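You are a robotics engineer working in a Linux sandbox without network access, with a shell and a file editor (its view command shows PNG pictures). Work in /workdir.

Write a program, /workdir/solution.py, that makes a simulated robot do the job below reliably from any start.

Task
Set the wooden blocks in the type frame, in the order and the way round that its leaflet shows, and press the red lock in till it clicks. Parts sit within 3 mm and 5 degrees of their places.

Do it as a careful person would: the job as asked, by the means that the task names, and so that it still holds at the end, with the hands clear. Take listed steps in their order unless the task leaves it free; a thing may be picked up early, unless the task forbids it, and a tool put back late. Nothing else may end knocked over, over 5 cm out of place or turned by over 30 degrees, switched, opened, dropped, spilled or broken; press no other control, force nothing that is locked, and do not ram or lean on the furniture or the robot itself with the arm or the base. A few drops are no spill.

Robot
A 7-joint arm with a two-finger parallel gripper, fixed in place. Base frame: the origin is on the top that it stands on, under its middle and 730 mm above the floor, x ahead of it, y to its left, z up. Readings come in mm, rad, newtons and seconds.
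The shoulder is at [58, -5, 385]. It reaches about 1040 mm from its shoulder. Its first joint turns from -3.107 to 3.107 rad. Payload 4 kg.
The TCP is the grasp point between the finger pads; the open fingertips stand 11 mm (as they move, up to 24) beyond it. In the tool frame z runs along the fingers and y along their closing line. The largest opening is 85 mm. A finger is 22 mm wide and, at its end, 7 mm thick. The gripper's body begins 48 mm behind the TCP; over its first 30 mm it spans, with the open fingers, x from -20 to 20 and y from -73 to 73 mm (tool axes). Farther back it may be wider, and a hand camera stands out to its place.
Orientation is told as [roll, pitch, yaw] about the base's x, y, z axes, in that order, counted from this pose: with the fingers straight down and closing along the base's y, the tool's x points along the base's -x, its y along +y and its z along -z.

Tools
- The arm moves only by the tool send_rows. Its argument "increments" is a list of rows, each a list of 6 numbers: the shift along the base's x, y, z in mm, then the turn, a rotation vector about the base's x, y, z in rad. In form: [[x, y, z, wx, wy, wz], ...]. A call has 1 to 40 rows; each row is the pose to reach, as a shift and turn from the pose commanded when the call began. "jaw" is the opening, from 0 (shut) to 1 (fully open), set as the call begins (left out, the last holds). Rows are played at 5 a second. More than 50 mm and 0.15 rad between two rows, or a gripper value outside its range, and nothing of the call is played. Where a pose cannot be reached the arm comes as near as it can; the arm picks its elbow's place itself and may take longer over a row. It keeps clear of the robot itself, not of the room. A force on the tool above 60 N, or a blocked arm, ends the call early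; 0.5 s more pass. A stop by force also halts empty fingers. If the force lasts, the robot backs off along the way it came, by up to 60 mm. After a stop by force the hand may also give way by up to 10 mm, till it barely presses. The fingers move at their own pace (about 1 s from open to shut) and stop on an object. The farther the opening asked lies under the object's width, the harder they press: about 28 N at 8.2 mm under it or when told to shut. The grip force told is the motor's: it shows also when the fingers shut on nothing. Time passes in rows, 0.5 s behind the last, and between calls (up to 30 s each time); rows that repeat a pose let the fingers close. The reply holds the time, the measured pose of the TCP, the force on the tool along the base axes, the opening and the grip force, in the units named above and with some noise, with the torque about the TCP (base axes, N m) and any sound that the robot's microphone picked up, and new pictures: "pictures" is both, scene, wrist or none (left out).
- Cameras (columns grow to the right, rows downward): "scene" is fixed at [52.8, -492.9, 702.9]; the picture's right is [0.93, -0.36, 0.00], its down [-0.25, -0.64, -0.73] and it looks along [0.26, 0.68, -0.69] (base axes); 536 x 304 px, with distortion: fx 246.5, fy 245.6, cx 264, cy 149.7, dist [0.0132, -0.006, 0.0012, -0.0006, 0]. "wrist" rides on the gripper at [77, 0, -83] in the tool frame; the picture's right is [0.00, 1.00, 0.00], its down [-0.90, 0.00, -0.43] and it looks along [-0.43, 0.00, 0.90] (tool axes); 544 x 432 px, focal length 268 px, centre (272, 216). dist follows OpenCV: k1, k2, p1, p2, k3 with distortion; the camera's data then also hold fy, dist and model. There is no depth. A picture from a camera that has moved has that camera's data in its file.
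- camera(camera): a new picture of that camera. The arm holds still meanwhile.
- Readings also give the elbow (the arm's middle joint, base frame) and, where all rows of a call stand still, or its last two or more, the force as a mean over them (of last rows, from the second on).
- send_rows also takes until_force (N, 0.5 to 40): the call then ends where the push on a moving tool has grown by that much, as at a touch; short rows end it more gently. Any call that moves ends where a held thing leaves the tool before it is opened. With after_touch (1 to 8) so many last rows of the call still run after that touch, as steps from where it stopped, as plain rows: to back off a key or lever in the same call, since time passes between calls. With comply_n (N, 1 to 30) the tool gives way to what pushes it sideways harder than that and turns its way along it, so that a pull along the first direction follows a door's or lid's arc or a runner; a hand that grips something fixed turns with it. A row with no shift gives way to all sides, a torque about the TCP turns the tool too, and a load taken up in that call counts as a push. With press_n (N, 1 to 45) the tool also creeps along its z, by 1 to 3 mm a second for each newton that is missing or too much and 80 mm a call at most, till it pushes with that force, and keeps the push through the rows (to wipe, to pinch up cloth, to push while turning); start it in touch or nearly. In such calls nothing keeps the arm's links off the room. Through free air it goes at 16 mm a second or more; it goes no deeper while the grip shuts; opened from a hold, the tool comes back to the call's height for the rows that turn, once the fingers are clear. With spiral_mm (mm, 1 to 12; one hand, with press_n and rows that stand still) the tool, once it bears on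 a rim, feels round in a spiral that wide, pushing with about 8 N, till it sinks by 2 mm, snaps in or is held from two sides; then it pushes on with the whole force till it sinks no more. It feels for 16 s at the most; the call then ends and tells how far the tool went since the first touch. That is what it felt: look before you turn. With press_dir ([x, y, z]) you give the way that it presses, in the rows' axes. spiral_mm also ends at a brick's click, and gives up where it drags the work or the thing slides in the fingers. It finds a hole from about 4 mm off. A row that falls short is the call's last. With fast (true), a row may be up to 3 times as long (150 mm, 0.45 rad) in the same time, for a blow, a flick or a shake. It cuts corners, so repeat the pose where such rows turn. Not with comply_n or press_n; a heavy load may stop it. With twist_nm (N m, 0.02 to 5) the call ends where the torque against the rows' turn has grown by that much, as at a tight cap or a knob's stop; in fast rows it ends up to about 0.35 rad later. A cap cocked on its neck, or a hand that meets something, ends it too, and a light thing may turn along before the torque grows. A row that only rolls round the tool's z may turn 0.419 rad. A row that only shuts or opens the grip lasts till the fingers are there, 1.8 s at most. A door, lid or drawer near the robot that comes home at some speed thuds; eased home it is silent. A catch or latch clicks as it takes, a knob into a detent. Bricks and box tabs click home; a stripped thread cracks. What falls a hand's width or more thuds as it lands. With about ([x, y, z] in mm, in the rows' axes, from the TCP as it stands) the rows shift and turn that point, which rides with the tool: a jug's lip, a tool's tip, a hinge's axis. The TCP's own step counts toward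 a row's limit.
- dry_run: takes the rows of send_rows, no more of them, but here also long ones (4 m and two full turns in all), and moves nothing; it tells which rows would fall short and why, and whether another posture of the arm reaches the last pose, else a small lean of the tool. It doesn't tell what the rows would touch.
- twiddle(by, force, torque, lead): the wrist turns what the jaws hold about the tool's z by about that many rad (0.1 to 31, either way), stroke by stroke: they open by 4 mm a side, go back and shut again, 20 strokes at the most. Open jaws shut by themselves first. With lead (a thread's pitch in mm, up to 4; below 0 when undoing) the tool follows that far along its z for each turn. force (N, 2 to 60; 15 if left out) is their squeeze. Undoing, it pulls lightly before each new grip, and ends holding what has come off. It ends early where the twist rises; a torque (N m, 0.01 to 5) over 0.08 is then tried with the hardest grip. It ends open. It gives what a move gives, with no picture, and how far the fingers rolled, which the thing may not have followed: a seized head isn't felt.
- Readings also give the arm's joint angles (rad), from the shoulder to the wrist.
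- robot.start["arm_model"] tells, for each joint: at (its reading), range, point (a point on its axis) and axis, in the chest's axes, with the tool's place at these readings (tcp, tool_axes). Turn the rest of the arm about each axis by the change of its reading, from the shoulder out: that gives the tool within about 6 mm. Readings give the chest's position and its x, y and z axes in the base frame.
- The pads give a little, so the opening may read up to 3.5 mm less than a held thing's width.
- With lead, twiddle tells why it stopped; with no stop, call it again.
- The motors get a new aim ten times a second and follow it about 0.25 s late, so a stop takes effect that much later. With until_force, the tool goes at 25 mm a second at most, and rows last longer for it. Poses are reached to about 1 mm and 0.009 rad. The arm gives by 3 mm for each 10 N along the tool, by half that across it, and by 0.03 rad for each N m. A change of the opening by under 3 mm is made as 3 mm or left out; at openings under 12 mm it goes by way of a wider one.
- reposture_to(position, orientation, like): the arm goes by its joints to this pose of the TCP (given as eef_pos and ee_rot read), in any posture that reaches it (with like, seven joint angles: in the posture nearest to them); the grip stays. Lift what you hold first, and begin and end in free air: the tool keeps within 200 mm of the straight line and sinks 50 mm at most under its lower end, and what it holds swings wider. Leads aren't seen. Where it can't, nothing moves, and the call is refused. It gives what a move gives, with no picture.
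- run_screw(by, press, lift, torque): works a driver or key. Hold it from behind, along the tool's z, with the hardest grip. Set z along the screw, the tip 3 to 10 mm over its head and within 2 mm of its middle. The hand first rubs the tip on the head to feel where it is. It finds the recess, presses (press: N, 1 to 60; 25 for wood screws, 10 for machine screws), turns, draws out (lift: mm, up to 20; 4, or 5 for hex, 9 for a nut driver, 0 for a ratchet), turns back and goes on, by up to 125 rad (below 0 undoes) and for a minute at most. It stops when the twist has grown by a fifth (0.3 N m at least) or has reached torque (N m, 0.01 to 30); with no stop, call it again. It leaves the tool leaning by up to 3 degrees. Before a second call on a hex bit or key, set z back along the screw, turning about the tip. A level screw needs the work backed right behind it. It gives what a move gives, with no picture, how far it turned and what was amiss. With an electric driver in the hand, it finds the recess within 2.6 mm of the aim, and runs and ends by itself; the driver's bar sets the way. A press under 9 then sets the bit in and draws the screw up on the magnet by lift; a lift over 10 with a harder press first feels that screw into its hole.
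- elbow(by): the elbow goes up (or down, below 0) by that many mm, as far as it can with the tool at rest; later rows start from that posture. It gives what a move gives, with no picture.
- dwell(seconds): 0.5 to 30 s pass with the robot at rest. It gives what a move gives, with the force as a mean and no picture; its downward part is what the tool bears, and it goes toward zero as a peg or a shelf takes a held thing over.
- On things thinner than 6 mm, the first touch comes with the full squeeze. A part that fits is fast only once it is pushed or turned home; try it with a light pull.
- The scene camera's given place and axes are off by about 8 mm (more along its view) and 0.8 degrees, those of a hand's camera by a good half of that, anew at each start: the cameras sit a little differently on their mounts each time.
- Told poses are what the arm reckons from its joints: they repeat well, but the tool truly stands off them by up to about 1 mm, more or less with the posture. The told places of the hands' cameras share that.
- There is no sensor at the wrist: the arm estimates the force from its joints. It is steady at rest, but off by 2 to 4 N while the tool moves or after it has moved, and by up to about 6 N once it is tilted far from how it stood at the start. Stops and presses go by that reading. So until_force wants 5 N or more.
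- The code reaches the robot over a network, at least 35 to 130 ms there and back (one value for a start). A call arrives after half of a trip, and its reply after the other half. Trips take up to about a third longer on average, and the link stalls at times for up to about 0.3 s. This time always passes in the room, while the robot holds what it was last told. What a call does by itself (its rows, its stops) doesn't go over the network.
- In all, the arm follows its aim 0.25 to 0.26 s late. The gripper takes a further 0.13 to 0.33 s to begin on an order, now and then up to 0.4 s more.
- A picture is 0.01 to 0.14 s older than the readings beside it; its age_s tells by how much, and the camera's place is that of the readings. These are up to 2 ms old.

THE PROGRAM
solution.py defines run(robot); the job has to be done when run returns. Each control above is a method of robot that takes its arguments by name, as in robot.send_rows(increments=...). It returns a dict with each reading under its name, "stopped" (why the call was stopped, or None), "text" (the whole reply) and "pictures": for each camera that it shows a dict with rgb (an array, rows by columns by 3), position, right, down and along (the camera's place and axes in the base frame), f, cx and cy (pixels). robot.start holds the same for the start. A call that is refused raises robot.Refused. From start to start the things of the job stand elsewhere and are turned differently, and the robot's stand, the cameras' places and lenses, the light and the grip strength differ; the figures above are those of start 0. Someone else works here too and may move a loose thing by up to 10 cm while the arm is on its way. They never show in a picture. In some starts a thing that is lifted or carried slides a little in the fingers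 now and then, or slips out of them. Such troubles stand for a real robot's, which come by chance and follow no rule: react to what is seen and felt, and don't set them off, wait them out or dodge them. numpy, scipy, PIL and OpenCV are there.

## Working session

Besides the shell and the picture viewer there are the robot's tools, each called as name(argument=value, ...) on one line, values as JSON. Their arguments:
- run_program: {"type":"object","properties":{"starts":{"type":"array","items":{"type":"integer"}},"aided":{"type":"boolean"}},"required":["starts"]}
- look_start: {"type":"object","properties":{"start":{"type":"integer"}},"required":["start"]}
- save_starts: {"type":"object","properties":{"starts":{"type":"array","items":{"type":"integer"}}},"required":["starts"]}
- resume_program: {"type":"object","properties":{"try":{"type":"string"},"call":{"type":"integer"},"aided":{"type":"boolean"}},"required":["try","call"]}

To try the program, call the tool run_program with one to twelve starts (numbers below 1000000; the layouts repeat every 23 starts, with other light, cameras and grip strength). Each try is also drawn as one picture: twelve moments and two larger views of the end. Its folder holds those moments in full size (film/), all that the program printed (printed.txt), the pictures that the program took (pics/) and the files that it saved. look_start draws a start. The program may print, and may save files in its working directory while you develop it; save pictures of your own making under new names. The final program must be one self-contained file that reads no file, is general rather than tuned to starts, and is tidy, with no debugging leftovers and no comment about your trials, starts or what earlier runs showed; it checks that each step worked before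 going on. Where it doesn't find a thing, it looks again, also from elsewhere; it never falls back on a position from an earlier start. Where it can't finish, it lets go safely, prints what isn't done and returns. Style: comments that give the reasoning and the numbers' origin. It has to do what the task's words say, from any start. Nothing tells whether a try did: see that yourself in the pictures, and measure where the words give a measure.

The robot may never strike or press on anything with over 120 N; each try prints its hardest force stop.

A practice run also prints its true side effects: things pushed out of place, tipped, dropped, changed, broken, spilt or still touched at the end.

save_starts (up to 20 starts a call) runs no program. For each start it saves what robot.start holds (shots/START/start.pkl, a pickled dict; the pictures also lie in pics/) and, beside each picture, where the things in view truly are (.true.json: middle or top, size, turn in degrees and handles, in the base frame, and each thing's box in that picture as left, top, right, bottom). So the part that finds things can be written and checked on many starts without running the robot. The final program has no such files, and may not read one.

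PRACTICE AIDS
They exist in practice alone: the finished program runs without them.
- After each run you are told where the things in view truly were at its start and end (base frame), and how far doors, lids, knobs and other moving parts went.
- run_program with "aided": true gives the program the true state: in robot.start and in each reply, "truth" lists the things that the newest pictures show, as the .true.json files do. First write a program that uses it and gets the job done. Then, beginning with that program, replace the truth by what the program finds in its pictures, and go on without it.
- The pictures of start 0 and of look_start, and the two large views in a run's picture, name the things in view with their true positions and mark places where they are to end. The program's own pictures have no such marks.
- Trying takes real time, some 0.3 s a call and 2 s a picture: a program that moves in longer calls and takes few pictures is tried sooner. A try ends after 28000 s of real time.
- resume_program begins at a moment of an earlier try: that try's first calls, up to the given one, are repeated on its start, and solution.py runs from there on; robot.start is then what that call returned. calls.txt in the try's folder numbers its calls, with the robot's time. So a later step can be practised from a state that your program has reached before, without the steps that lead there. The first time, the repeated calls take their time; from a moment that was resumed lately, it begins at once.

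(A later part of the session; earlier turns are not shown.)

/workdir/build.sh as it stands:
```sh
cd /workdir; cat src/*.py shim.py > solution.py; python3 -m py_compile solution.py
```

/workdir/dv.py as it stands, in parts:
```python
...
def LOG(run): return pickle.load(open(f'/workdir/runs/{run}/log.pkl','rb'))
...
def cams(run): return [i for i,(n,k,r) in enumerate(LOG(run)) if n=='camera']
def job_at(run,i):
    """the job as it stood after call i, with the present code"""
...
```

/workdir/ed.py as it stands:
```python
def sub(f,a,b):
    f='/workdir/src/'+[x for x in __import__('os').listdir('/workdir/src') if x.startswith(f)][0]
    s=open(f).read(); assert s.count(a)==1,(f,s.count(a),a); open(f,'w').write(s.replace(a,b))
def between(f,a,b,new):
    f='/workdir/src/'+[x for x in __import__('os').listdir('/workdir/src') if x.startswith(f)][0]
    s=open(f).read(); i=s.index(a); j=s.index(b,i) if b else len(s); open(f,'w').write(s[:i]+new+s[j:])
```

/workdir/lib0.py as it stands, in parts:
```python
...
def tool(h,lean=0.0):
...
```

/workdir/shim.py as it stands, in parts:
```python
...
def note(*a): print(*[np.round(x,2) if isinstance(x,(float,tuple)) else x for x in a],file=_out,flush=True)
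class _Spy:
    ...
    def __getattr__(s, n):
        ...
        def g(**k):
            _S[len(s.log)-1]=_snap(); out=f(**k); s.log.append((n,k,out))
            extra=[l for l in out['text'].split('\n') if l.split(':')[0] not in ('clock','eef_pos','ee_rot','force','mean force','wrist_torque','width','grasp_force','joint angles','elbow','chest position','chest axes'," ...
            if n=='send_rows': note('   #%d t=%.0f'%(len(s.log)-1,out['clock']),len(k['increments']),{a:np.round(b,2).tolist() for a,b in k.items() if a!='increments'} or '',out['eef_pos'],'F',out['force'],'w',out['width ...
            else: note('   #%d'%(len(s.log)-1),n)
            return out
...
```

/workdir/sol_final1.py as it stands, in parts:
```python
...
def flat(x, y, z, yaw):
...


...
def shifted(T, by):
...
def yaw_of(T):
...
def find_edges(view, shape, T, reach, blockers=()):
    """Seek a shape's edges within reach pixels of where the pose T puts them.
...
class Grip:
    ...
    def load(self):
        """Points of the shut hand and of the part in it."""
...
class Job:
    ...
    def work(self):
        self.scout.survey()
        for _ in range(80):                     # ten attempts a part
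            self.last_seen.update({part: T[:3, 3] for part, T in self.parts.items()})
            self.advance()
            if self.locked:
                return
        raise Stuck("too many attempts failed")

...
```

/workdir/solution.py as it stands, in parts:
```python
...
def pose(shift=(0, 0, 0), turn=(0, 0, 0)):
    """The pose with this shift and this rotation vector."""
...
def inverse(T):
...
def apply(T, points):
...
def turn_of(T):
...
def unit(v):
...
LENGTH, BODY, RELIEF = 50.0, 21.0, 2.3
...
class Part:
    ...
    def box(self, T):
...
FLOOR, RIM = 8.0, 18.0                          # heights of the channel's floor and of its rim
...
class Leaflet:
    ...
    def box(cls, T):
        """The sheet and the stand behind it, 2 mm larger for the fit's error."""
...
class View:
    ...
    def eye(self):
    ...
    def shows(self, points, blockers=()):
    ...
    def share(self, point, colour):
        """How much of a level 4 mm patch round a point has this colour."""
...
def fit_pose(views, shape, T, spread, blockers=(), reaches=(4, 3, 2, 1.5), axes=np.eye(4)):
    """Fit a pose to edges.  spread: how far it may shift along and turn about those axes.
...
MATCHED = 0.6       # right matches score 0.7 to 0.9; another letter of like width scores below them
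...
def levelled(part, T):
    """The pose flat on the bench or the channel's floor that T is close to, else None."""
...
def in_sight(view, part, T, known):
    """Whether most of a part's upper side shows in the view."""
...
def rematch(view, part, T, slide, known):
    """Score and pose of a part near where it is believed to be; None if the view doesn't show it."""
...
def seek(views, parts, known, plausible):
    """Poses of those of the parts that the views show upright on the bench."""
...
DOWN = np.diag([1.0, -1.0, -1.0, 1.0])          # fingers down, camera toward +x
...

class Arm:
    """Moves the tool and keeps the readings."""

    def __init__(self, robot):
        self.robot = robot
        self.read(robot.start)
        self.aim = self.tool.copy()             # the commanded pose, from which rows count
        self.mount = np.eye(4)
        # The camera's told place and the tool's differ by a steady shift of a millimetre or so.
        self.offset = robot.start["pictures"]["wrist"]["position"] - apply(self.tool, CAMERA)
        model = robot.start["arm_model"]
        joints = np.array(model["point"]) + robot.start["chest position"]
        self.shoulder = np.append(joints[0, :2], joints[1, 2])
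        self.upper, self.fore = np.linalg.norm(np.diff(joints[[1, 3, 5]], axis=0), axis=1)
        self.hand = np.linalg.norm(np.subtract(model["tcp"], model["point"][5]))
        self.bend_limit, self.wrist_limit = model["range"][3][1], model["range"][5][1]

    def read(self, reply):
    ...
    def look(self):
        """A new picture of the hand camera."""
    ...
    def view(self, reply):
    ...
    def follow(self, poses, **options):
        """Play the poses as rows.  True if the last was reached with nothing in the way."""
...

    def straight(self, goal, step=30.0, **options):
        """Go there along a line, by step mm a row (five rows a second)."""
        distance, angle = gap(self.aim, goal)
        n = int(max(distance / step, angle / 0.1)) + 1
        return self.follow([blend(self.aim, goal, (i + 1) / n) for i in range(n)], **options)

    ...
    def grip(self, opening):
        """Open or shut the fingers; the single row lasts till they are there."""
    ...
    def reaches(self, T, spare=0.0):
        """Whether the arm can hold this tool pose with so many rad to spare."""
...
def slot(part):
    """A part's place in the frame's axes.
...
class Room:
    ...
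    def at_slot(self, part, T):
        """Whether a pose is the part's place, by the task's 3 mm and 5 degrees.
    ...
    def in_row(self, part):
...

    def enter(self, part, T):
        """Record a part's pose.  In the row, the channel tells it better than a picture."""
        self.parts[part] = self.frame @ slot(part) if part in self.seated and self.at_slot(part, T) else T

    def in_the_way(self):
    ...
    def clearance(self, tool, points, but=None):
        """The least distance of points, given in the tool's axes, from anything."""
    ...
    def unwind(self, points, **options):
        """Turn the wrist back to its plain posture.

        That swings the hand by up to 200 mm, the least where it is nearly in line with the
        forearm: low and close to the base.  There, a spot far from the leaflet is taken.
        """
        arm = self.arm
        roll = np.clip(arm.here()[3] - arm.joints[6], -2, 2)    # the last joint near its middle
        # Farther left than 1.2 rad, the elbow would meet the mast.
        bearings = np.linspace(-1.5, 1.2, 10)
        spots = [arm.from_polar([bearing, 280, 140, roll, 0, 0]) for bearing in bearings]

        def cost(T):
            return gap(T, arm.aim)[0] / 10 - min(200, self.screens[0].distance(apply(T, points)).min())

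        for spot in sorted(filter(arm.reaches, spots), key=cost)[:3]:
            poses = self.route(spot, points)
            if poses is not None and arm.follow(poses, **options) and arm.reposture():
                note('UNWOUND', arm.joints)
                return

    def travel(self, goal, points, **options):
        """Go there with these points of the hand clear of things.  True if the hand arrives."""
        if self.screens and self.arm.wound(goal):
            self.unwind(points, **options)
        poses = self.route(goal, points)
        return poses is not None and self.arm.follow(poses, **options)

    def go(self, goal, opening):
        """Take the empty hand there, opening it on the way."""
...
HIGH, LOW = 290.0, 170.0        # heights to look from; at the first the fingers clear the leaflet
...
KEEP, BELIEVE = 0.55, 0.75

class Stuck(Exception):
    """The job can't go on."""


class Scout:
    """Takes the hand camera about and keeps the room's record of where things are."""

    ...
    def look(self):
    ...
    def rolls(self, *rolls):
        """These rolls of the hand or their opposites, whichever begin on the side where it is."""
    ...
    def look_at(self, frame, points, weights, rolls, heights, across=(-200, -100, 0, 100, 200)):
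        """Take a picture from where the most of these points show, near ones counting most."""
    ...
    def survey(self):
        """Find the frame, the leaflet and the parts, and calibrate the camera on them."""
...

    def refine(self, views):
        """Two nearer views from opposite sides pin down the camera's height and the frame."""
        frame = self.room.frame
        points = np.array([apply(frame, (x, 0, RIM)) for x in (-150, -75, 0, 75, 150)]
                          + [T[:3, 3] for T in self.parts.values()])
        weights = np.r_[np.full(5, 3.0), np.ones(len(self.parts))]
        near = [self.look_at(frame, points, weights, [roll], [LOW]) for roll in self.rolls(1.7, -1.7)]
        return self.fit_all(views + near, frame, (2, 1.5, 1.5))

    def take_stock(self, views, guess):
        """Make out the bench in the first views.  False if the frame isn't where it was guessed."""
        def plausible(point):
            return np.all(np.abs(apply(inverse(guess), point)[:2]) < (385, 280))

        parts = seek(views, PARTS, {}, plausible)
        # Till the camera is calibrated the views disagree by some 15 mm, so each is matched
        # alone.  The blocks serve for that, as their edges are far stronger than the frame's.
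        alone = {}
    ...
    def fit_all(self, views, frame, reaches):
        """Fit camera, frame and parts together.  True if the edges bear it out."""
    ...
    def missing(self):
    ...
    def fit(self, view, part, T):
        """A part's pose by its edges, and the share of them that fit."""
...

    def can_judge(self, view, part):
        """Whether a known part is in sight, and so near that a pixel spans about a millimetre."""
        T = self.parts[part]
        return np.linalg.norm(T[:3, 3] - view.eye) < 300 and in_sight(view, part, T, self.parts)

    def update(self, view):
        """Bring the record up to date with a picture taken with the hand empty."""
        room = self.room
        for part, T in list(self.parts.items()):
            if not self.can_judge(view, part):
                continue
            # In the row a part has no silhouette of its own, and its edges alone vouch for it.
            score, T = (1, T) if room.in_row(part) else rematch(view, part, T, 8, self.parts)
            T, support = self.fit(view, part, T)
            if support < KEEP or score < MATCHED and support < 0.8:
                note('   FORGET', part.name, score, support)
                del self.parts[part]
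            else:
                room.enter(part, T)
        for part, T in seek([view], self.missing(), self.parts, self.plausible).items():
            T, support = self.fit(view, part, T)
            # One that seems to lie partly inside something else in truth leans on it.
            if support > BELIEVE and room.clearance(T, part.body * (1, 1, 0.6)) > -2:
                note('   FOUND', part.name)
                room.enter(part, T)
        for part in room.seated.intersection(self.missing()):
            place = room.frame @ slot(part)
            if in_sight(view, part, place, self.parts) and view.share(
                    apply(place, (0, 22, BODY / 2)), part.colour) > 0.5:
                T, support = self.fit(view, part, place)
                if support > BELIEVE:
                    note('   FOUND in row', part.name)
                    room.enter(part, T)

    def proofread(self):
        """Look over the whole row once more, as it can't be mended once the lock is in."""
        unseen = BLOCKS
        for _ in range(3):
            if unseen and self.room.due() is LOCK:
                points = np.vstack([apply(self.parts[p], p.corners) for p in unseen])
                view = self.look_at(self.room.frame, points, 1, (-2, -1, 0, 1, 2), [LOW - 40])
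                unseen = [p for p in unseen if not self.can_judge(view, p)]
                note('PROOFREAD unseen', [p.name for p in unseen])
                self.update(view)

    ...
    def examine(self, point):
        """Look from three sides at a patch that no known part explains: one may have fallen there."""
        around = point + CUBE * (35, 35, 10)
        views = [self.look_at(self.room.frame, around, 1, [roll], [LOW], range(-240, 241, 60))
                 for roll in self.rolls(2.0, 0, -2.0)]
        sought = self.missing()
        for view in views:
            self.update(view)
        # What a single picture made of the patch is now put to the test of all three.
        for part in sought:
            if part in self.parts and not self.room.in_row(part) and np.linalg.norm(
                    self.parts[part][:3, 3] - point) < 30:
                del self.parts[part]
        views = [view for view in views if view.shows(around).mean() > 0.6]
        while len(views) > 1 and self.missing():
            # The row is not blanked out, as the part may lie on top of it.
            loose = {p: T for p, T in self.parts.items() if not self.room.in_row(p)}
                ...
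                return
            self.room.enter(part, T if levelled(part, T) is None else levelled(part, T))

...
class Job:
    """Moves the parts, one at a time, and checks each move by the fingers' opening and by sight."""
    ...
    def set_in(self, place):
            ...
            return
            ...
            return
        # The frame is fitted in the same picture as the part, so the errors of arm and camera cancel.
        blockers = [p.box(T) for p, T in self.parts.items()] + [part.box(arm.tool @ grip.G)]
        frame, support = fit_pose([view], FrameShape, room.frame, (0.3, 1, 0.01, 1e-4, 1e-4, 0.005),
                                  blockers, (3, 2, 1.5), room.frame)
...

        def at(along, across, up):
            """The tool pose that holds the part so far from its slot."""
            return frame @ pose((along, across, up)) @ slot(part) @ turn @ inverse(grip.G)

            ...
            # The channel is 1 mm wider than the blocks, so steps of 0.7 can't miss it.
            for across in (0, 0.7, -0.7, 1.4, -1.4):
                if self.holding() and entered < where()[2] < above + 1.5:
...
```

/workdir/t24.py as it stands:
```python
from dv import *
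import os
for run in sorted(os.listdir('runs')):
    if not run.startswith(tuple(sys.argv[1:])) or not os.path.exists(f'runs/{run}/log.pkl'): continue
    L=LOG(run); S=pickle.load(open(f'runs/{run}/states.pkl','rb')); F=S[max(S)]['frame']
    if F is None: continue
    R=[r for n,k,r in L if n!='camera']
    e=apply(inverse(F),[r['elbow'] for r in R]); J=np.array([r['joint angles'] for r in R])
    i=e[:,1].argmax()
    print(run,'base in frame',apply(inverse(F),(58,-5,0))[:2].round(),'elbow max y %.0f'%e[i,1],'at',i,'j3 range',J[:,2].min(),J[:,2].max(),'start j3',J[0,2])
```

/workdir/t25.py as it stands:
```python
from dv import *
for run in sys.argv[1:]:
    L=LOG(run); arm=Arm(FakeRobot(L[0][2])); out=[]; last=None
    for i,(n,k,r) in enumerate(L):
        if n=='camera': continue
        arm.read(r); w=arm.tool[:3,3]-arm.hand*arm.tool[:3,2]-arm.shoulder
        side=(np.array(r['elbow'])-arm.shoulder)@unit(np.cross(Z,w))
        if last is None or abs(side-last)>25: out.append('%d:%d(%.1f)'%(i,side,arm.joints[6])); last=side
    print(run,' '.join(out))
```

```bash
cd /workdir && rm -rf src_v4 && cp -r src src_v4 && python3 - <<'EOF'
import pickle,glob,collections,re
c=collections.Counter()
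for f in glob.glob('/workdir/runs/0[01]*/notes.txt'):
    for l in open(f):
        for m in re.findall(r"stopped in row \d+: ([^;\"']{0,70})",l): c[m]+=1
print(c.most_common(8))
EOF
cat > tmp/e4.py <<'EOF'
import sys; sys.path.insert(0,'/workdir')
from ed import sub, between
sub('d','''    def straight(self, goal, step=30.0, **options):
''','''    def journey(self, poses, **options):
        """Follow a way through free air, in stretches of 12 rows with an eye on the elbow.

        The arm swings its elbow sideways as the hand rolls, by some 70 mm a stretch.  Left
        alone, that adds up till it meets the wall, so it is put back on top from 90 mm on.
        """
        for stretch in np.array_split(poses, (len(poses) + 11) // 12):
            wrist = self.tool[:3, 3] - self.hand * self.tool[:3, 2]
            across = unit(np.cross(Z, wrist - self.shoulder))
            if abs((self.reply["elbow"] - self.shoulder) @ across) > 90:
                self.read(self.robot.elbow(by=200))
            if not self.follow(stretch, **options):
                self.bumps += "left the tool" not in self.reply["text"]
                if self.bumps > 3:
                    raise Stuck("something that isn't seen is in the arm's way")
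                return False
        return True

    def straight(self, goal, step=30.0, **options):
''')
sub('d','''class Arm:
''','''class Stuck(Exception):
    """The job can't go on."""


class Arm:
''')
sub('f','''class Stuck(Exception):
    """The job can't go on."""


''','')
sub('d','''        self.mount = np.eye(4)
''','''        self.mount = np.eye(4)                  # from the camera's told pose to its true one
        self.bumps = 0                          # journeys that were cut short
''')
sub('e','''poses is not None and arm.follow(poses, **options) and''','''poses is not None and arm.journey(poses, **options) and''')
sub('e','''poses is not None and self.arm.follow(poses, **options)''','''poses is not None and self.arm.journey(poses, **options)''')
between('f','''    def refine(self, views):
''','''    def take_stock(''','''    def refine(self, views):
        """Pin down the camera and the frame with nearer views, two over each end of the frame.

        Turning the hand tells where the camera sits on it; only moving it far tells its heading.
        """
        frame = self.room.frame
        points = np.array([apply(frame, (x, 0, RIM)) for x in (-150, -75, 0, 75, 150)]
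                          + [T[:3, 3] for T in self.parts.values()])
        weights = np.r_[np.full(5, 3.0), np.ones(len(self.parts))]
        along = np.clip(apply(inverse(frame), points)[:, 0] / 150, -1.3, 1.3)
        near = [self.look_at(frame, points, weights * 10 ** (end * along), [roll], [LOW])
                for end, roll in zip((1, -1, -1, 1), self.rolls(1.5, 1.5, -1.5, -1.5))]
        return self.fit_all(views + near, frame, (2, 1.5, 1.5))

''')
sub('f','''    def can_judge(self, view, part):
''','''    def frame_in(self, view, others=()):
        """The frame's pose as this picture has it; the known one if too little of it shows.

        Arm and camera together may misplace it by 4 mm, but also all else in the same picture.
        """
        frame = self.room.frame
        blockers = [p.box(T) for p, T in self.parts.items()] + list(others)
        best = (frame, KEEP)
        for along, across in itertools.product((0, 2.5, -2.5), (0, 2, -2, 4, -4, 6, -6)):
            T, support = fit_pose([view], FrameShape, frame @ pose((along, across, 0)),
                                  (0.3, 1, 0.01, 1e-4, 1e-4, 0.005), blockers, (3, 2, 1.5), frame)
            # Only the frame's ends tell a shift along it, so that has to be clearly better.
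            if support > best[1] + (0.06 if along else 0.01):
                best = (T, support)
        note('frame %.2f' % best[1], (inverse(frame) @ best[0])[:3, 3], turn_of(inverse(frame) @ best[0]) * 1e3)
        return best[0]

    def can_judge(self, view, part):
''')
between('f','''    def update(self, view):
''','''    def proofread(''','''    def update(self, view):
        """Bring the record up to date with a picture taken with the hand empty."""
        room = self.room
        frame = self.frame_in(view) if room.seated else room.frame
        for part, T in list(self.parts.items()):
            if not self.can_judge(view, part):
                continue
            # In the row a part has no silhouette of its own, and its edges alone vouch for it.
            score, T = (1, frame @ slot(part)) if room.in_row(part) else rematch(view, part, T, 8, self.parts)
            T, support = self.fit(view, part, T)
            if support < KEEP or score < MATCHED and support < 0.8:
                note('   FORGET', part.name, score, support)
                del self.parts[part]
            else:
                room.enter(part, T, frame)
        for part, T in seek([view], self.missing(), self.parts, self.plausible).items():
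            T, support = self.fit(view, part, T)
            # One that seems to lie partly inside something else in truth leans on it.
            if support > BELIEVE and room.clearance(T, part.body * (1, 1, 0.6)) > -2:
                note('   FOUND', part.name)
                room.enter(part, T, frame)
        for part in room.seated.intersection(self.missing()):
            place = frame @ slot(part)
            if in_sight(view, part, place, self.parts) and view.share(
                    apply(place, (0, 22, BODY / 2)), part.colour) > 0.5:
                T, support = self.fit(view, part, place)
                if support > BELIEVE:
                    note('   FOUND in row', part.name)
                    room.enter(part, T, frame)

''')
sub('f','''self.room.enter(part, T if levelled(part, T) is None else levelled(part, T))''','''self.room.enter(part, T if levelled(part, T) is None else levelled(part, T), self.room.frame)''')
sub('e','''    def enter(self, part, T):
        """Record a part's pose.  In the row, the channel tells it better than a picture."""
        self.parts[part] = self.frame @ slot(part) if part in self.seated and self.at_slot(part, T) else T
''','''    def enter(self, part, T, frame):
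        """Record a part's pose from a picture that has the frame at this pose.

        In the row, the channel tells it better than the picture.
        """
        placed = part in self.seated and self.at_slot(part, self.frame @ inverse(frame) @ T)
        self.parts[part] = self.frame @ slot(part) if placed else T
''')
between('f','''        blockers = [p.box(T) for p, T in self.parts.items()] + [part.box(arm.tool @ grip.G)]
''','''
        def at(along''','''        frame = self.scout.frame_in(view, [part.box(arm.tool @ grip.G)])
''')
sub('f','''for across in (0, 0.7, -0.7, 1.4, -1.4):''','''for across in (0, 0.7, -0.7, 1.4, -1.4, 2.1, -2.1):''')
EOF
python3 tmp/e4.py && sed -i "s/else: note('   #%d'%(len(s.log)-1),n)/else: note('   #%d'%(len(s.log)-1),n,*([] if n=='camera' else ['t=%.0f'%out['clock'],out.get('eef_pos'),out.get('elbow'),[e[:130] for e in extra]]))/" shim.py && sh build.sh && sed -i 's/for _ in range(80):/for _ in range(16):/' solution.py
```

```text
[('the force on the tool changed by as much as was asked', 325), ('the held thing left the tool', 31), ('it sank and bears again, or is held from two sides', 3)]
```

run_program(starts=[12], aided=true)

```text
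start 12: the program ran to its end; ended at 339 s after 193 calls; force stops 0; side effects: none; picture: runs/026_start12/film.png
truly, at the start (base frame, mm): drop block middle [658.0, 211.0, 12.0], turned -135.0 degrees; letter t block middle [583.0, 149.0, 12.0], turned 12.0 degrees; letter n block middle [583.0, 262.0, 12.0], turned 50.0 degrees; letter i block middle [382.0, -8.0, 12.0], turned 150.0 degrees; letter r block middle [502.0, 333.0, 12.0], turned -76.0 degrees; letter p block middle [402.0, -132.0, 12.0], turned 179.0 degrees; leaf block middle [374.0, 246.0, 12.0], turned -116.0 degrees; red lock middle [484.0, -25.0, 10.0], turned 103.0 degrees; type leaflet middle [290.0, 399.0, 133.0], turned 48.0 degrees
truly, at the end (base frame, mm): drop block middle [325.0, 21.0, 20.0], turned 45.0 degrees; letter t block middle [346.0, 41.0, 20.0], turned 45.0 degrees; letter n block middle [371.0, 67.0, 20.0], turned 45.0 degrees; letter i block middle [391.0, 88.0, 20.0], turned -135.0 degrees; letter r block middle [412.0, 108.0, 20.0], turned 45.0 degrees; letter p block middle [437.0, 133.0, 20.0], turned 45.0 degrees; leaf block middle [465.0, 161.0, 20.0], turned 45.0 degrees; red lock middle [489.0, 185.0, 18.0], turned -135.0 degrees; type leaflet middle [290.0, 399.0, 133.0], turned 48.0 degrees; scrap tray middle [721.0, 417.0, 13.0], turned 45.0 degrees
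```

```bash
cd /workdir && export OMP_NUM_THREADS=1 OPENBLAS_NUM_THREADS=1 && grep "^stock\|^fit_all\|^frame\|^down" runs/026_start12/notes.txt | cut -c1-100 | head -30; grep -B1 " elbow" runs/026_start12/notes.txt | cut -c1-250 | head -20; python3 t25.py 026_start12; python3 t24.py 026
```

```text
stock 8 21 0.88 1.0 0.0
fit_all 0.93 [  1.38   3.96 -10.36] [ 2.17 -5.46 -5.73] [406.47 101.14] 45.04 []
fit_all 0.84 [ 0.97  5.01 -9.23] [ 5.   -4.63 -6.72] [406.31 101.32] 45.14 []
frame 0.79 [0.74 0.63 0.  ] [-0.    0.01 -3.37]
down 0 [5.98 0.01 1.  ]
frame 0.79 [2.07 1.53 0.  ] [-0.   -0.   -1.54]
frame 0.67 [-0.01  1.54 -0.  ] [ 0.    0.   -4.02]
frame 0.82 [-0.1   2.22  0.  ] [ 0.    0.   -2.29]
down 0 [ 6.23 -0.22  1.3 ]
frame 0.82 [0.17 2.32 0.  ] [ 0.   -0.    1.04]
frame 0.88 [-0.04 -4.41  0.  ] [ 0.   -0.   -1.33]
frame 0.78 [-0.    2.11  0.  ] [ 0.   -0.    0.08]
down 0 [6.78 0.13 0.8 ]
frame 0.74 [0.01 1.96 0.  ] [-0.   -0.   -0.23]
frame 0.82 [ 0.25  3.36 -0.  ] [ 0.   -0.    0.13]
frame 0.85 [0.   1.85 0.  ] [-0.   -0.   -1.96]
down 0 [ 5.9  -0.27 -0.29]
frame 0.88 [-0.    1.66  0.  ] [ 0.   -0.   -0.23]
frame 0.73 [-0.22 -0.13  0.  ] [ 0.   -0.    1.24]
frame 0.80 [0.   1.76 0.  ] [-0.   -0.    0.98]
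down 0 [6.49 0.02 0.3 ]
frame 0.74 [0.   2.06 0.  ] [ 0.   -0.   -0.51]
frame 0.89 [ 0.    3.76 -0.  ] [ 0.   -0.    0.78]
frame 0.61 [ 0.14  3.83 -0.  ] [ 0. -0.  2.]
frame 0.81 [-0.07  1.62  0.  ] [-0.   -0.    1.91]
down 0 [ 6.54  0.01 -0.  ]
frame 0.86 [-0.2   1.43  0.  ] [-0.   -0.    1.25]
frame 0.81 [ 0.02  0.97 -0.  ] [ 0.    0.   -0.17]
frame 0.70 [-0.18 -0.3   0.  ] [-0.   -0.   -1.35]
frame 0.68 [-0.53  1.47  0.  ] [-0.   -0.   -1.38]
   #7 t=14 7 {'jaw': 1.0} [457.2, 70.6, 289.7] F [-2.4, 1.4, 0.1] w 85.1 
   #8 elbow t=16 [456.7, 70.6, 289.6] [200.9, 36.0, 780.1] ['out of reach, approached as far as the arm can: row 1']
--
   #17 camera
   #18 elbow t=58 [420.2, -26.2, 170.4] [262.1, -54.0, 749.9] ['out of reach, approached as far as the arm can: row 1']
--
   #90 t=171 4  [500.4, 332.7, 75.1] F [-3.2, -0.5, -1.1] w 50.2 
   #91 elbow t=172 [500.8, 332.6, 74.7] [303.0, 255.1, 616.1] ['out of reach, approached as far as the arm can: row 1']
--
TAKE leaf axis 1 cost 0.3 64 [ 0.    0.   22.37]
   #143 elbow t=262 [377.8, 243.1, 67.6] [335.0, 139.9, 671.1] ['out of reach, approached as far as the arm can: row 1']
--
   #169 t=299 1  [482.5, -25.2, 95.0] F [-1.6, 0.3, 0.5] w 58.1 
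   #170 elbow t=301 [482.4, -24.8, 94.7] [353.0, 25.0, 686.0] ['out of reach, approached as far as the arm can: row 1']
026_start12 0:-25(2.0) 2:4(1.8) 4:33(1.0) 5:68(0.3) 7:94(-0.5) 8:10(-0.8) 15:-29(-0.2) 16:-103(0.9) 18:-39(1.3) 21:-7(0.4) 27:39(-0.3) 28:65(-0.9) 29:-49(-1.2) 31:-84(-1.3) 36:-45(-1.2) 38:62(-0.7) 39:13(0.0) 54:-20(0.4) 69:6(-0.1) 84:39(-0.5) 85:101(-1.5) 91:56(-1.7) 92:-5(-0.7) 93:-41(0.1) 108:14(-0.6) 109:59(-1.3) 111:34(-1.2) 113:61(-1.3) 114:17(-0.6) 115:-18(0.0) 116:-55(0.6) 131:16(-0.9) 137:-41(-0.1) 138:-110(0.9) 143:-56(1.2) 144:-23(0.7) 145:8(0.3) 160:66(-0.4) 162:97(-0.6) 170:42(-0.9) 179:-7(-0.3) 180:-46(0.1)
026_start12 base in frame [-321.  172.] elbow max y 227 at 66 j3 range -0.592 0.836 start j3 -0.134
```

```bash
cd /workdir && export OMP_NUM_THREADS=1 OPENBLAS_NUM_THREADS=1 && cat > t27.py <<'EOF'
from dv import *
from scipy.optimize import least_squares
# free camera pose per view from the true frame + true loose parts; shows per-view pose errors
run=sys.argv[1]; cs=cams(run); L=LOG(run); S=pickle.load(open(f'runs/{run}/states.pkl','rb'))
print({k:v for k,v in L[cs[0]][2]['pictures']['wrist'].items() if k in('f','fy','cx','cy','dist','model')})
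data=[]
for c in cs:
    if 'wrist' not in L[c][2]['pictures']: continue
    k=max(c,cs[6]+1); j=job_at(run,k); v=j.view(c); r=[r for n,_,r in L[:c+1] if n!='camera'][-1]; j.arm.read(r)
    if j.held and c>cs[6]: continue
    bl=[p.box(T) for p,T in j.parts.items()]
    F=j.scout.frame_in(v) if c>cs[6] else j.room.frame
    e=find_edges(v,FrameShape,F,2,bl)
    if len(e[0])<150: continue
    data.append((c,v,e,j.arm.tool.copy(),j.arm.joints))
    if len(data)>=16: break
F0=j.room.frame
def mk(x,n):
    return pose(x[:3],x[3:6]),F0@flat(x[6],x[7],0,x[8])
def res(x,lens):
    m,F=mk(x,0); out=[]
    for i,(c,v,(p,uv,n,_),tool,_j) in enumerate(data):
        d=x[13+3*i:16+3*i]; cam=shifted(v.told@m,d)
        q=(apply(F,p)-cam[:3,3])@cam[:3,:3]; xy=q[:,:2]/q[:,2:]
        xy=xy*(1+lens*x[12]*np.sum(xy**2,1,keepdims=True))
        u=xy*v.focal*(1+lens*x[9])+v.centre+lens*x[10:12]
        out.append(np.sum((u-uv)*n,1)); out.append(d*3)
    return np.concatenate(out+[x[9:13]*1e-3])
for lens in (0,1):
    x=np.zeros(13+3*len(data)); x[:3]=j.arm.mount[:3,3]; x[3:6]=turn_of(j.arm.mount)
    s=least_squares(res,x,args=(lens,),loss='soft_l1',f_scale=0.5,x_scale='jac',max_nfev=30); x=s.x; m,F=mk(x,0)
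    print('lens',lens,'cost %.0f'%s.cost,x[:3],x[3:6]*1e3,F[:2,3],'%.2f'%np.degrees(yaw_of(F)),x[9:13]*[100,1,1,100])
for i,d in enumerate(data): print(d[0],d[3][:3,3].round(),'j',np.round(d[4],1),x[13+3*i:16+3*i])
EOF
python3 t27.py 026_start12 | grep -v "^frame"
```

```text
{'f': 267.8, 'cx': 272.0, 'cy': 216.0}
lens 0 cost 370 [ 2.27  2.41 -9.35] [-3.16 -8.28  0.18] [406.14 102.57] 44.74 [ 0. -0. -0. -0.]
lens 1 cost 351 [ 2.43  4.53 -8.15] [-12.13  -2.6   -1.49] [405.82 101.92] 44.82 [-0.59  1.54  4.8  -0.32]
3 [359. 119. 290.] j [ 0.5  0.2  0.2  2.1 -0.   0.9  1.8] [-0.52  0.34  0.1 ]
6 [486.  99. 290.] j [ 0.6  0.5  0.6  1.7 -0.3  1.   0.3] [-1.55  0.42 -0.04]
10 [426.  45. 290.] j [ 0.4  0.3  0.4  1.9 -0.1  0.9 -1.6] [-0.36  0.67  1.09]
12 [520. 214. 171.] j [ 0.5  0.7  0.2  1.6 -0.2  0.8 -1.4] [-0.06 -0.    0.62]
14 [421. -26. 169.] j [ 0.1  0.5  0.3  2.1 -0.2  0.5 -1.3] [ 0.08 -0.18 -0.14]
20 [519. 214. 170.] j [ 0.2  0.8 -0.3  1.6  0.3  0.8  1.3] [ 0.12 -0.8  -0.  ]
53 [344.  41.  75.] j [ 0.1  0.7 -0.   2.4  0.2  0.   0.5] [-0.36 -0.48 -0.02]
68 [369.  67.  75.] j [ 0.2  0.7 -0.   2.3  0.2  0.1  0.4] [ 0.01 -0.07 -0.08]
70 [383. -10.  74.] j [ 0.   0.7  0.1  2.3 -0.4  0.1 -0.1] [ 0.54 -1.04 -0.03]
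83 [392.  90.  75.] j [ 0.2  0.7 -0.   2.2  0.2  0.2  0.4] [-0.06  0.06 -0.14]
101 [410. 107.  75.] j [ 0.2  0.8 -0.2  2.1  0.4  0.3  0.1] [ 0.28 -0.32 -0.23]
130 [435. 132.  74.] j [ 0.2  0.8 -0.2  2.   0.4  0.3  0.1] [0.59 0.37 0.3 ]
161 [407. 102. 130.] j [ 0.6  0.6  0.4  2.1 -0.6  0.5 -0.4] [ 1.06  0.9  -0.  ]
172 [420. -26. 170.] j [ 0.1  0.5  0.2  2.1 -0.2  0.5 -0.8] [-0.09 -0.01 -0.04]
```

```bash
cd /workdir && sh build.sh && cat >> solution.py <<'EOF'
def _work(s):
    sc=s.scout; sc.survey(); frame=s.room.frame
    points=np.array([apply(frame,(x,0,RIM)) for x in (-150,-75,0,75,150)]+[T[:3,3] for T in sc.parts.values()])
    weights=np.r_[np.full(5,3.0),np.ones(len(sc.parts))]; along=np.clip(apply(inverse(frame),points)[:,0]/150,-1.3,1.3)
    for end,roll in zip((1,-1,-1,1),sc.rolls(1.5,1.5,-1.5,-1.5)): sc.look_at(frame,points,weights*10**(end*along),[roll],[100])
    for k in (0,1):
        for x in (-110,110)[::1-2*k]:
            T=frame@pose((x,0,75),k*np.pi*Z)@DOWN
            if s.arm.reaches(T) and s.room.go(T,85): sc.look()
Job.work=_work
EOF
```

```text
(no output)
```

run_program(starts=[12,51,46,54,48,52,35,58], aided=true)

```text
start 12: the program ran to its end; ended at 94 s after 42 calls; force stops 0; side effects: none; picture: runs/027_start12/film.png
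truly, at the start (base frame, mm): drop block middle [658.0, 211.0, 12.0], turned -135.0 degrees; letter t block middle [583.0, 149.0, 12.0], turned 12.0 degrees; letter n block middle [583.0, 262.0, 12.0], turned 50.0 degrees; letter i block middle [382.0, -8.0, 12.0], turned 150.0 degrees; letter r block middle [502.0, 333.0, 12.0], turned -76.0 degrees; letter p block middle [402.0, -132.0, 12.0], turned 179.0 degrees; leaf block middle [374.0, 246.0, 12.0], turned -116.0 degrees; red lock middle [484.0, -25.0, 10.0], turned 103.0 degrees; type leaflet middle [290.0, 399.0, 133.0], turned 48.0 degrees
truly, at the end (base frame, mm): drop block middle [658.0, 211.0, 12.0], turned -135.0 degrees; letter t block middle [583.0, 149.0, 12.0], turned 12.0 degrees; letter n block middle [583.0, 262.0, 12.0], turned 50.0 degrees; letter i block middle [382.0, -8.0, 12.0], turned 150.0 degrees; letter p block middle [402.0, -132.0, 12.0], turned 179.0 degrees; leaf block middle [374.0, 246.0, 12.0], turned -116.0 degrees; red lock middle [484.0, -25.0, 10.0], turned 103.0 degrees; type leaflet middle [290.0, 399.0, 133.0], turned 48.0 degrees

start 51: the program ran to its end; ended at 78 s after 34 calls; force stops 0; side effects: none; picture: runs/027_start51/film.png
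truly, at the start (base frame, mm): drop block middle [703.0, 283.0, 12.0], turned -144.0 degrees; letter t block middle [390.0, 351.0, 12.0], turned -73.0 degrees; letter n block middle [426.0, 98.0, 12.0], turned -47.0 degrees; letter i block middle [197.0, 95.0, 12.0], turned -102.0 degrees; letter r block middle [582.0, 105.0, 12.0], turned -136.0 degrees; letter p block middle [505.0, 90.0, 12.0], turned 47.0 degrees; leaf block middle [247.0, 184.0, 12.0], turned -111.0 degrees; red lock middle [619.0, 347.0, 10.0], turned -138.0 degrees; type leaflet middle [204.0, 465.0, 133.0], turned 40.0 degrees; scrap tray middle [686.0, 453.0, 13.0], turned 45.0 degrees
truly, at the end (base frame, mm): drop block middle [703.0, 283.0, 12.0], turned -144.0 degrees; letter t block middle [390.0, 351.0, 12.0], turned -73.0 degrees; letter n block middle [426.0, 98.0, 12.0], turned -47.0 degrees; letter i block middle [197.0, 95.0, 12.0], turned -102.0 degrees; letter r block middle [582.0, 105.0, 12.0], turned -136.0 degrees; letter p block middle [505.0, 90.0, 12.0], turned 47.0 degrees; leaf block middle [247.0, 184.0, 12.0], turned -111.0 degrees; red lock middle [619.0, 347.0, 10.0], turned -138.0 degrees; type leaflet middle [204.0, 465.0, 133.0], turned 40.0 degrees; scrap tray middle [686.0, 453.0, 13.0], turned 45.0 degrees

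start 46: the program ran to its end; ended at 83 s after 36 calls; force stops 0; side effects: none; picture: runs/027_start46/film.png
truly, at the start (base frame, mm): drop block middle [492.0, 72.0, 12.0], turned 168.0 degrees; letter t block middle [320.0, 199.0, 12.0], turned -72.0 degrees; letter n block middle [662.0, 216.0, 12.0], turned -72.0 degrees; letter i block middle [174.0, -27.0, 12.0], turned 149.0 degrees; letter r block middle [612.0, 288.0, 12.0], turned -18.0 degrees; letter p block middle [302.0, -189.0, 12.0], turned -27.0 degrees; leaf block middle [342.0, -25.0, 12.0], turned -105.0 degrees; red lock middle [396.0, 66.0, 10.0], turned -51.0 degrees
truly, at the end (base frame, mm): drop block middle [492.0, 72.0, 12.0], turned 168.0 degrees; letter t block middle [320.0, 199.0, 12.0], turned -72.0 degrees; letter n block middle [662.0, 216.0, 12.0], turned -72.0 degrees; letter i block middle [174.0, -27.0, 12.0], turned 149.0 degrees; letter r block middle [612.0, 288.0, 12.0], turned -18.0 degrees; letter p block middle [302.0, -189.0, 12.0], turned -27.0 degrees; leaf block middle [342.0, -25.0, 12.0], turned -105.0 degrees; red lock middle [396.0, 66.0, 10.0], turned -51.0 degrees; type leaflet middle [230.0, 339.0, 133.0], turned 56.0 degrees; scrap tray middle [650.0, 417.0, 13.0], turned 45.0 degrees

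start 54: the program ran to its end; ended at 104 s after 50 calls; force stops 0; side effects: none; picture: runs/027_start54/film.png
truly, at the start (base frame, mm): drop block middle [285.0, 439.0, 12.0], turned -92.0 degrees; letter t block middle [34.0, 499.0, 12.0], turned -88.0 degrees; letter n block middle [200.0, 477.0, 12.0], turned -55.0 degrees; letter i block middle [291.0, 193.0, 12.0], turned -54.0 degrees; letter r block middle [484.0, 181.0, 12.0], turned 16.0 degrees; letter p block middle [589.0, 481.0, 12.0], turned -115.0 degrees; leaf block middle [386.0, 422.0, 12.0], turned 18.0 degrees; red lock middle [95.0, 276.0, 10.0], turned 81.0 degrees; scrap tray middle [-105.0, 315.0, 13.0], turned 180.0 degrees; long clamp bar middle [-290.0, 455.0, 5.0], turned -178.0 degrees
truly, at the end (base frame, mm): drop block middle [285.0, 439.0, 12.0], turned -92.0 degrees; letter t block middle [34.0, 499.0, 12.0], turned -88.0 degrees; letter n block middle [200.0, 477.0, 12.0], turned -55.0 degrees; letter i block middle [291.0, 193.0, 12.0], turned -54.0 degrees; letter r block middle [484.0, 181.0, 12.0], turned 16.0 degrees; letter p block middle [589.0, 481.0, 12.0], turned -115.0 degrees; leaf block middle [464.0, 419.0, 12.0], turned 18.0 degrees; red lock middle [95.0, 276.0, 10.0], turned 81.0 degrees; type leaflet middle [466.0, 35.0, 133.0], turned 180.0 degrees; green tape middle [780.0, 345.0, 10.0], turned 180.0 degrees; blue ink middle [765.0, 435.0, 14.0], turned -160.0 degrees; mini squeegee middle [846.0, 255.0, 9.0], turned -96.0 degrees; pink ink middle [855.0, 455.0, 14.0], turned -160.0 degrees

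start 48: the program ran to its end; ended at 94 s after 45 calls; force stops 0; side effects: none; picture: runs/027_start48/film.png
truly, at the start (base frame, mm): drop block middle [644.0, -277.0, 12.0], turned -115.0 degrees; letter t block middle [479.0, -304.0, 12.0], turned -136.0 degrees; letter n block middle [241.0, -294.0, 12.0], turned -161.0 degrees; letter i block middle [397.0, -290.0, 12.0], turned 86.0 degrees; letter r block middle [632.0, -166.0, 12.0], turned -147.0 degrees; letter p block middle [297.0, -95.0, 12.0], turned 126.0 degrees; leaf block middle [184.0, -376.0, 12.0], turned 139.0 degrees; red lock middle [546.0, -102.0, 10.0], turned 27.0 degrees
truly, at the end (base frame, mm): drop block middle [644.0, -277.0, 12.0], turned -115.0 degrees; letter t block middle [479.0, -304.0, 12.0], turned -136.0 degrees; letter n block middle [241.0, -294.0, 12.0], turned -161.0 degrees; letter i block middle [397.0, -290.0, 12.0], turned 86.0 degrees; letter r block middle [632.0, -166.0, 12.0], turned -147.0 degrees; letter p block middle [297.0, -95.0, 12.0], turned 126.0 degrees; leaf block middle [184.0, -376.0, 12.0], turned 139.0 degrees; red lock middle [546.0, -102.0, 10.0], turned 27.0 degrees; type leaflet middle [432.0, 70.0, 133.0], turned -4.0 degrees; green tape middle [-80.0, -245.0, 10.0], turned 0.0 degrees; mini squeegee middle [-146.0, -155.0, 9.0], turned 84.0 degrees

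start 52: the program ran to its end; ended at 93 s after 42 calls; force stops 0; side effects: none; picture: runs/027_start52/film.png
truly, at the start (base frame, mm): drop block middle [192.0, 439.0, 12.0], turned 78.0 degrees; letter t block middle [375.0, 413.0, 12.0], turned -157.0 degrees; letter n block middle [367.0, 570.0, 12.0], turned -162.0 degrees; letter i block middle [331.0, 91.0, 12.0], turned -66.0 degrees; letter r block middle [113.0, 393.0, 12.0], turned -158.0 degrees; letter p block middle [188.0, 94.0, 12.0], turned 74.0 degrees; leaf block middle [420.0, 269.0, 12.0], turned 155.0 degrees; red lock middle [456.0, 543.0, 10.0], turned 144.0 degrees; type leaflet middle [-66.0, 641.0, 134.0], turned 83.0 degrees
truly, at the end (base frame, mm): drop block middle [192.0, 439.0, 12.0], turned 78.0 degrees; letter t block middle [380.0, 327.0, 12.0], turned -155.0 degrees; letter n block middle [367.0, 570.0, 12.0], turned -162.0 degrees; letter i block middle [331.0, 91.0, 12.0], turned -66.0 degrees; letter r block middle [113.0, 393.0, 12.0], turned -158.0 degrees; letter p block middle [188.0, 94.0, 12.0], turned 74.0 degrees; leaf block middle [420.0, 269.0, 12.0], turned 155.0 degrees; red lock middle [456.0, 543.0, 10.0], turned 144.0 degrees; green tape middle [295.0, -130.0, 10.0], turned 90.0 degrees; mini squeegee middle [205.0, -196.0, 9.0], turned 174.0 degrees; pink ink middle [405.0, -205.0, 14.0], turned 110.0 degrees

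start 35: the program ran to its end; ended at 91 s after 42 calls; force stops 0; side effects: none; picture: runs/027_start35/film.png
truly, at the start (base frame, mm): drop block middle [658.0, 211.0, 12.0], turned -135.0 degrees; letter t block middle [583.0, 149.0, 12.0], turned 12.0 degrees; letter n block middle [583.0, 262.0, 12.0], turned 50.0 degrees; letter i block middle [382.0, -8.0, 12.0], turned 150.0 degrees; letter r block middle [502.0, 333.0, 12.0], turned -76.0 degrees; letter p block middle [402.0, -132.0, 12.0], turned 179.0 degrees; leaf block middle [374.0, 246.0, 12.0], turned -116.0 degrees; red lock middle [484.0, -25.0, 10.0], turned 103.0 degrees
truly, at the end (base frame, mm): drop block middle [658.0, 211.0, 12.0], turned -135.0 degrees; letter t block middle [583.0, 149.0, 12.0], turned 12.0 degrees; letter n block middle [583.0, 262.0, 12.0], turned 50.0 degrees; letter i block middle [382.0, -8.0, 12.0], turned 150.0 degrees; letter r block middle [502.0, 333.0, 12.0], turned -76.0 degrees; letter p block middle [402.0, -132.0, 12.0], turned 179.0 degrees; leaf block middle [374.0, 246.0, 12.0], turned -116.0 degrees; red lock middle [484.0, -25.0, 10.0], turned 103.0 degrees; type leaflet middle [290.0, 399.0, 133.0], turned 48.0 degrees

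start 58: the program ran to its end; ended at 93 s after 44 calls; force stops 0; side effects: none; picture: runs/027_start58/film.png
truly, at the start (base frame, mm): drop block middle [658.0, 211.0, 12.0], turned -136.0 degrees; letter t block middle [583.0, 149.0, 12.0], turned 12.0 degrees; letter n block middle [583.0, 262.0, 12.0], turned 50.0 degrees; letter i block middle [382.0, -9.0, 12.0], turned 150.0 degrees; letter r block middle [502.0, 333.0, 12.0], turned -76.0 degrees; letter p block middle [402.0, -132.0, 12.0], turned 179.0 degrees; leaf block middle [374.0, 246.0, 12.0], turned -116.0 degrees; red lock middle [484.0, -25.0, 10.0], turned 103.0 degrees
truly, at the end (base frame, mm): drop block middle [658.0, 211.0, 12.0], turned -136.0 degrees; letter t block middle [583.0, 149.0, 12.0], turned 12.0 degrees; letter n block middle [583.0, 262.0, 12.0], turned 50.0 degrees; letter i block middle [382.0, -9.0, 12.0], turned 150.0 degrees; letter r block middle [502.0, 333.0, 12.0], turned -76.0 degrees; letter p block middle [402.0, -132.0, 12.0], turned 179.0 degrees; leaf block middle [374.0, 246.0, 12.0], turned -116.0 degrees; red lock middle [484.0, -25.0, 10.0], turned 103.0 degrees; green tape middle [117.0, -230.0, 10.0], turned 45.0 degrees; blue ink middle [191.0, -283.0, 14.0], turned 65.0 degrees; type leaflet middle [290.0, 399.0, 133.0], turned 48.0 degrees; mini squeegee middle [6.0, -213.0, 9.0], turned 129.0 degrees; pink ink middle [141.0, -361.0, 14.0], turned 65.0 degrees
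```

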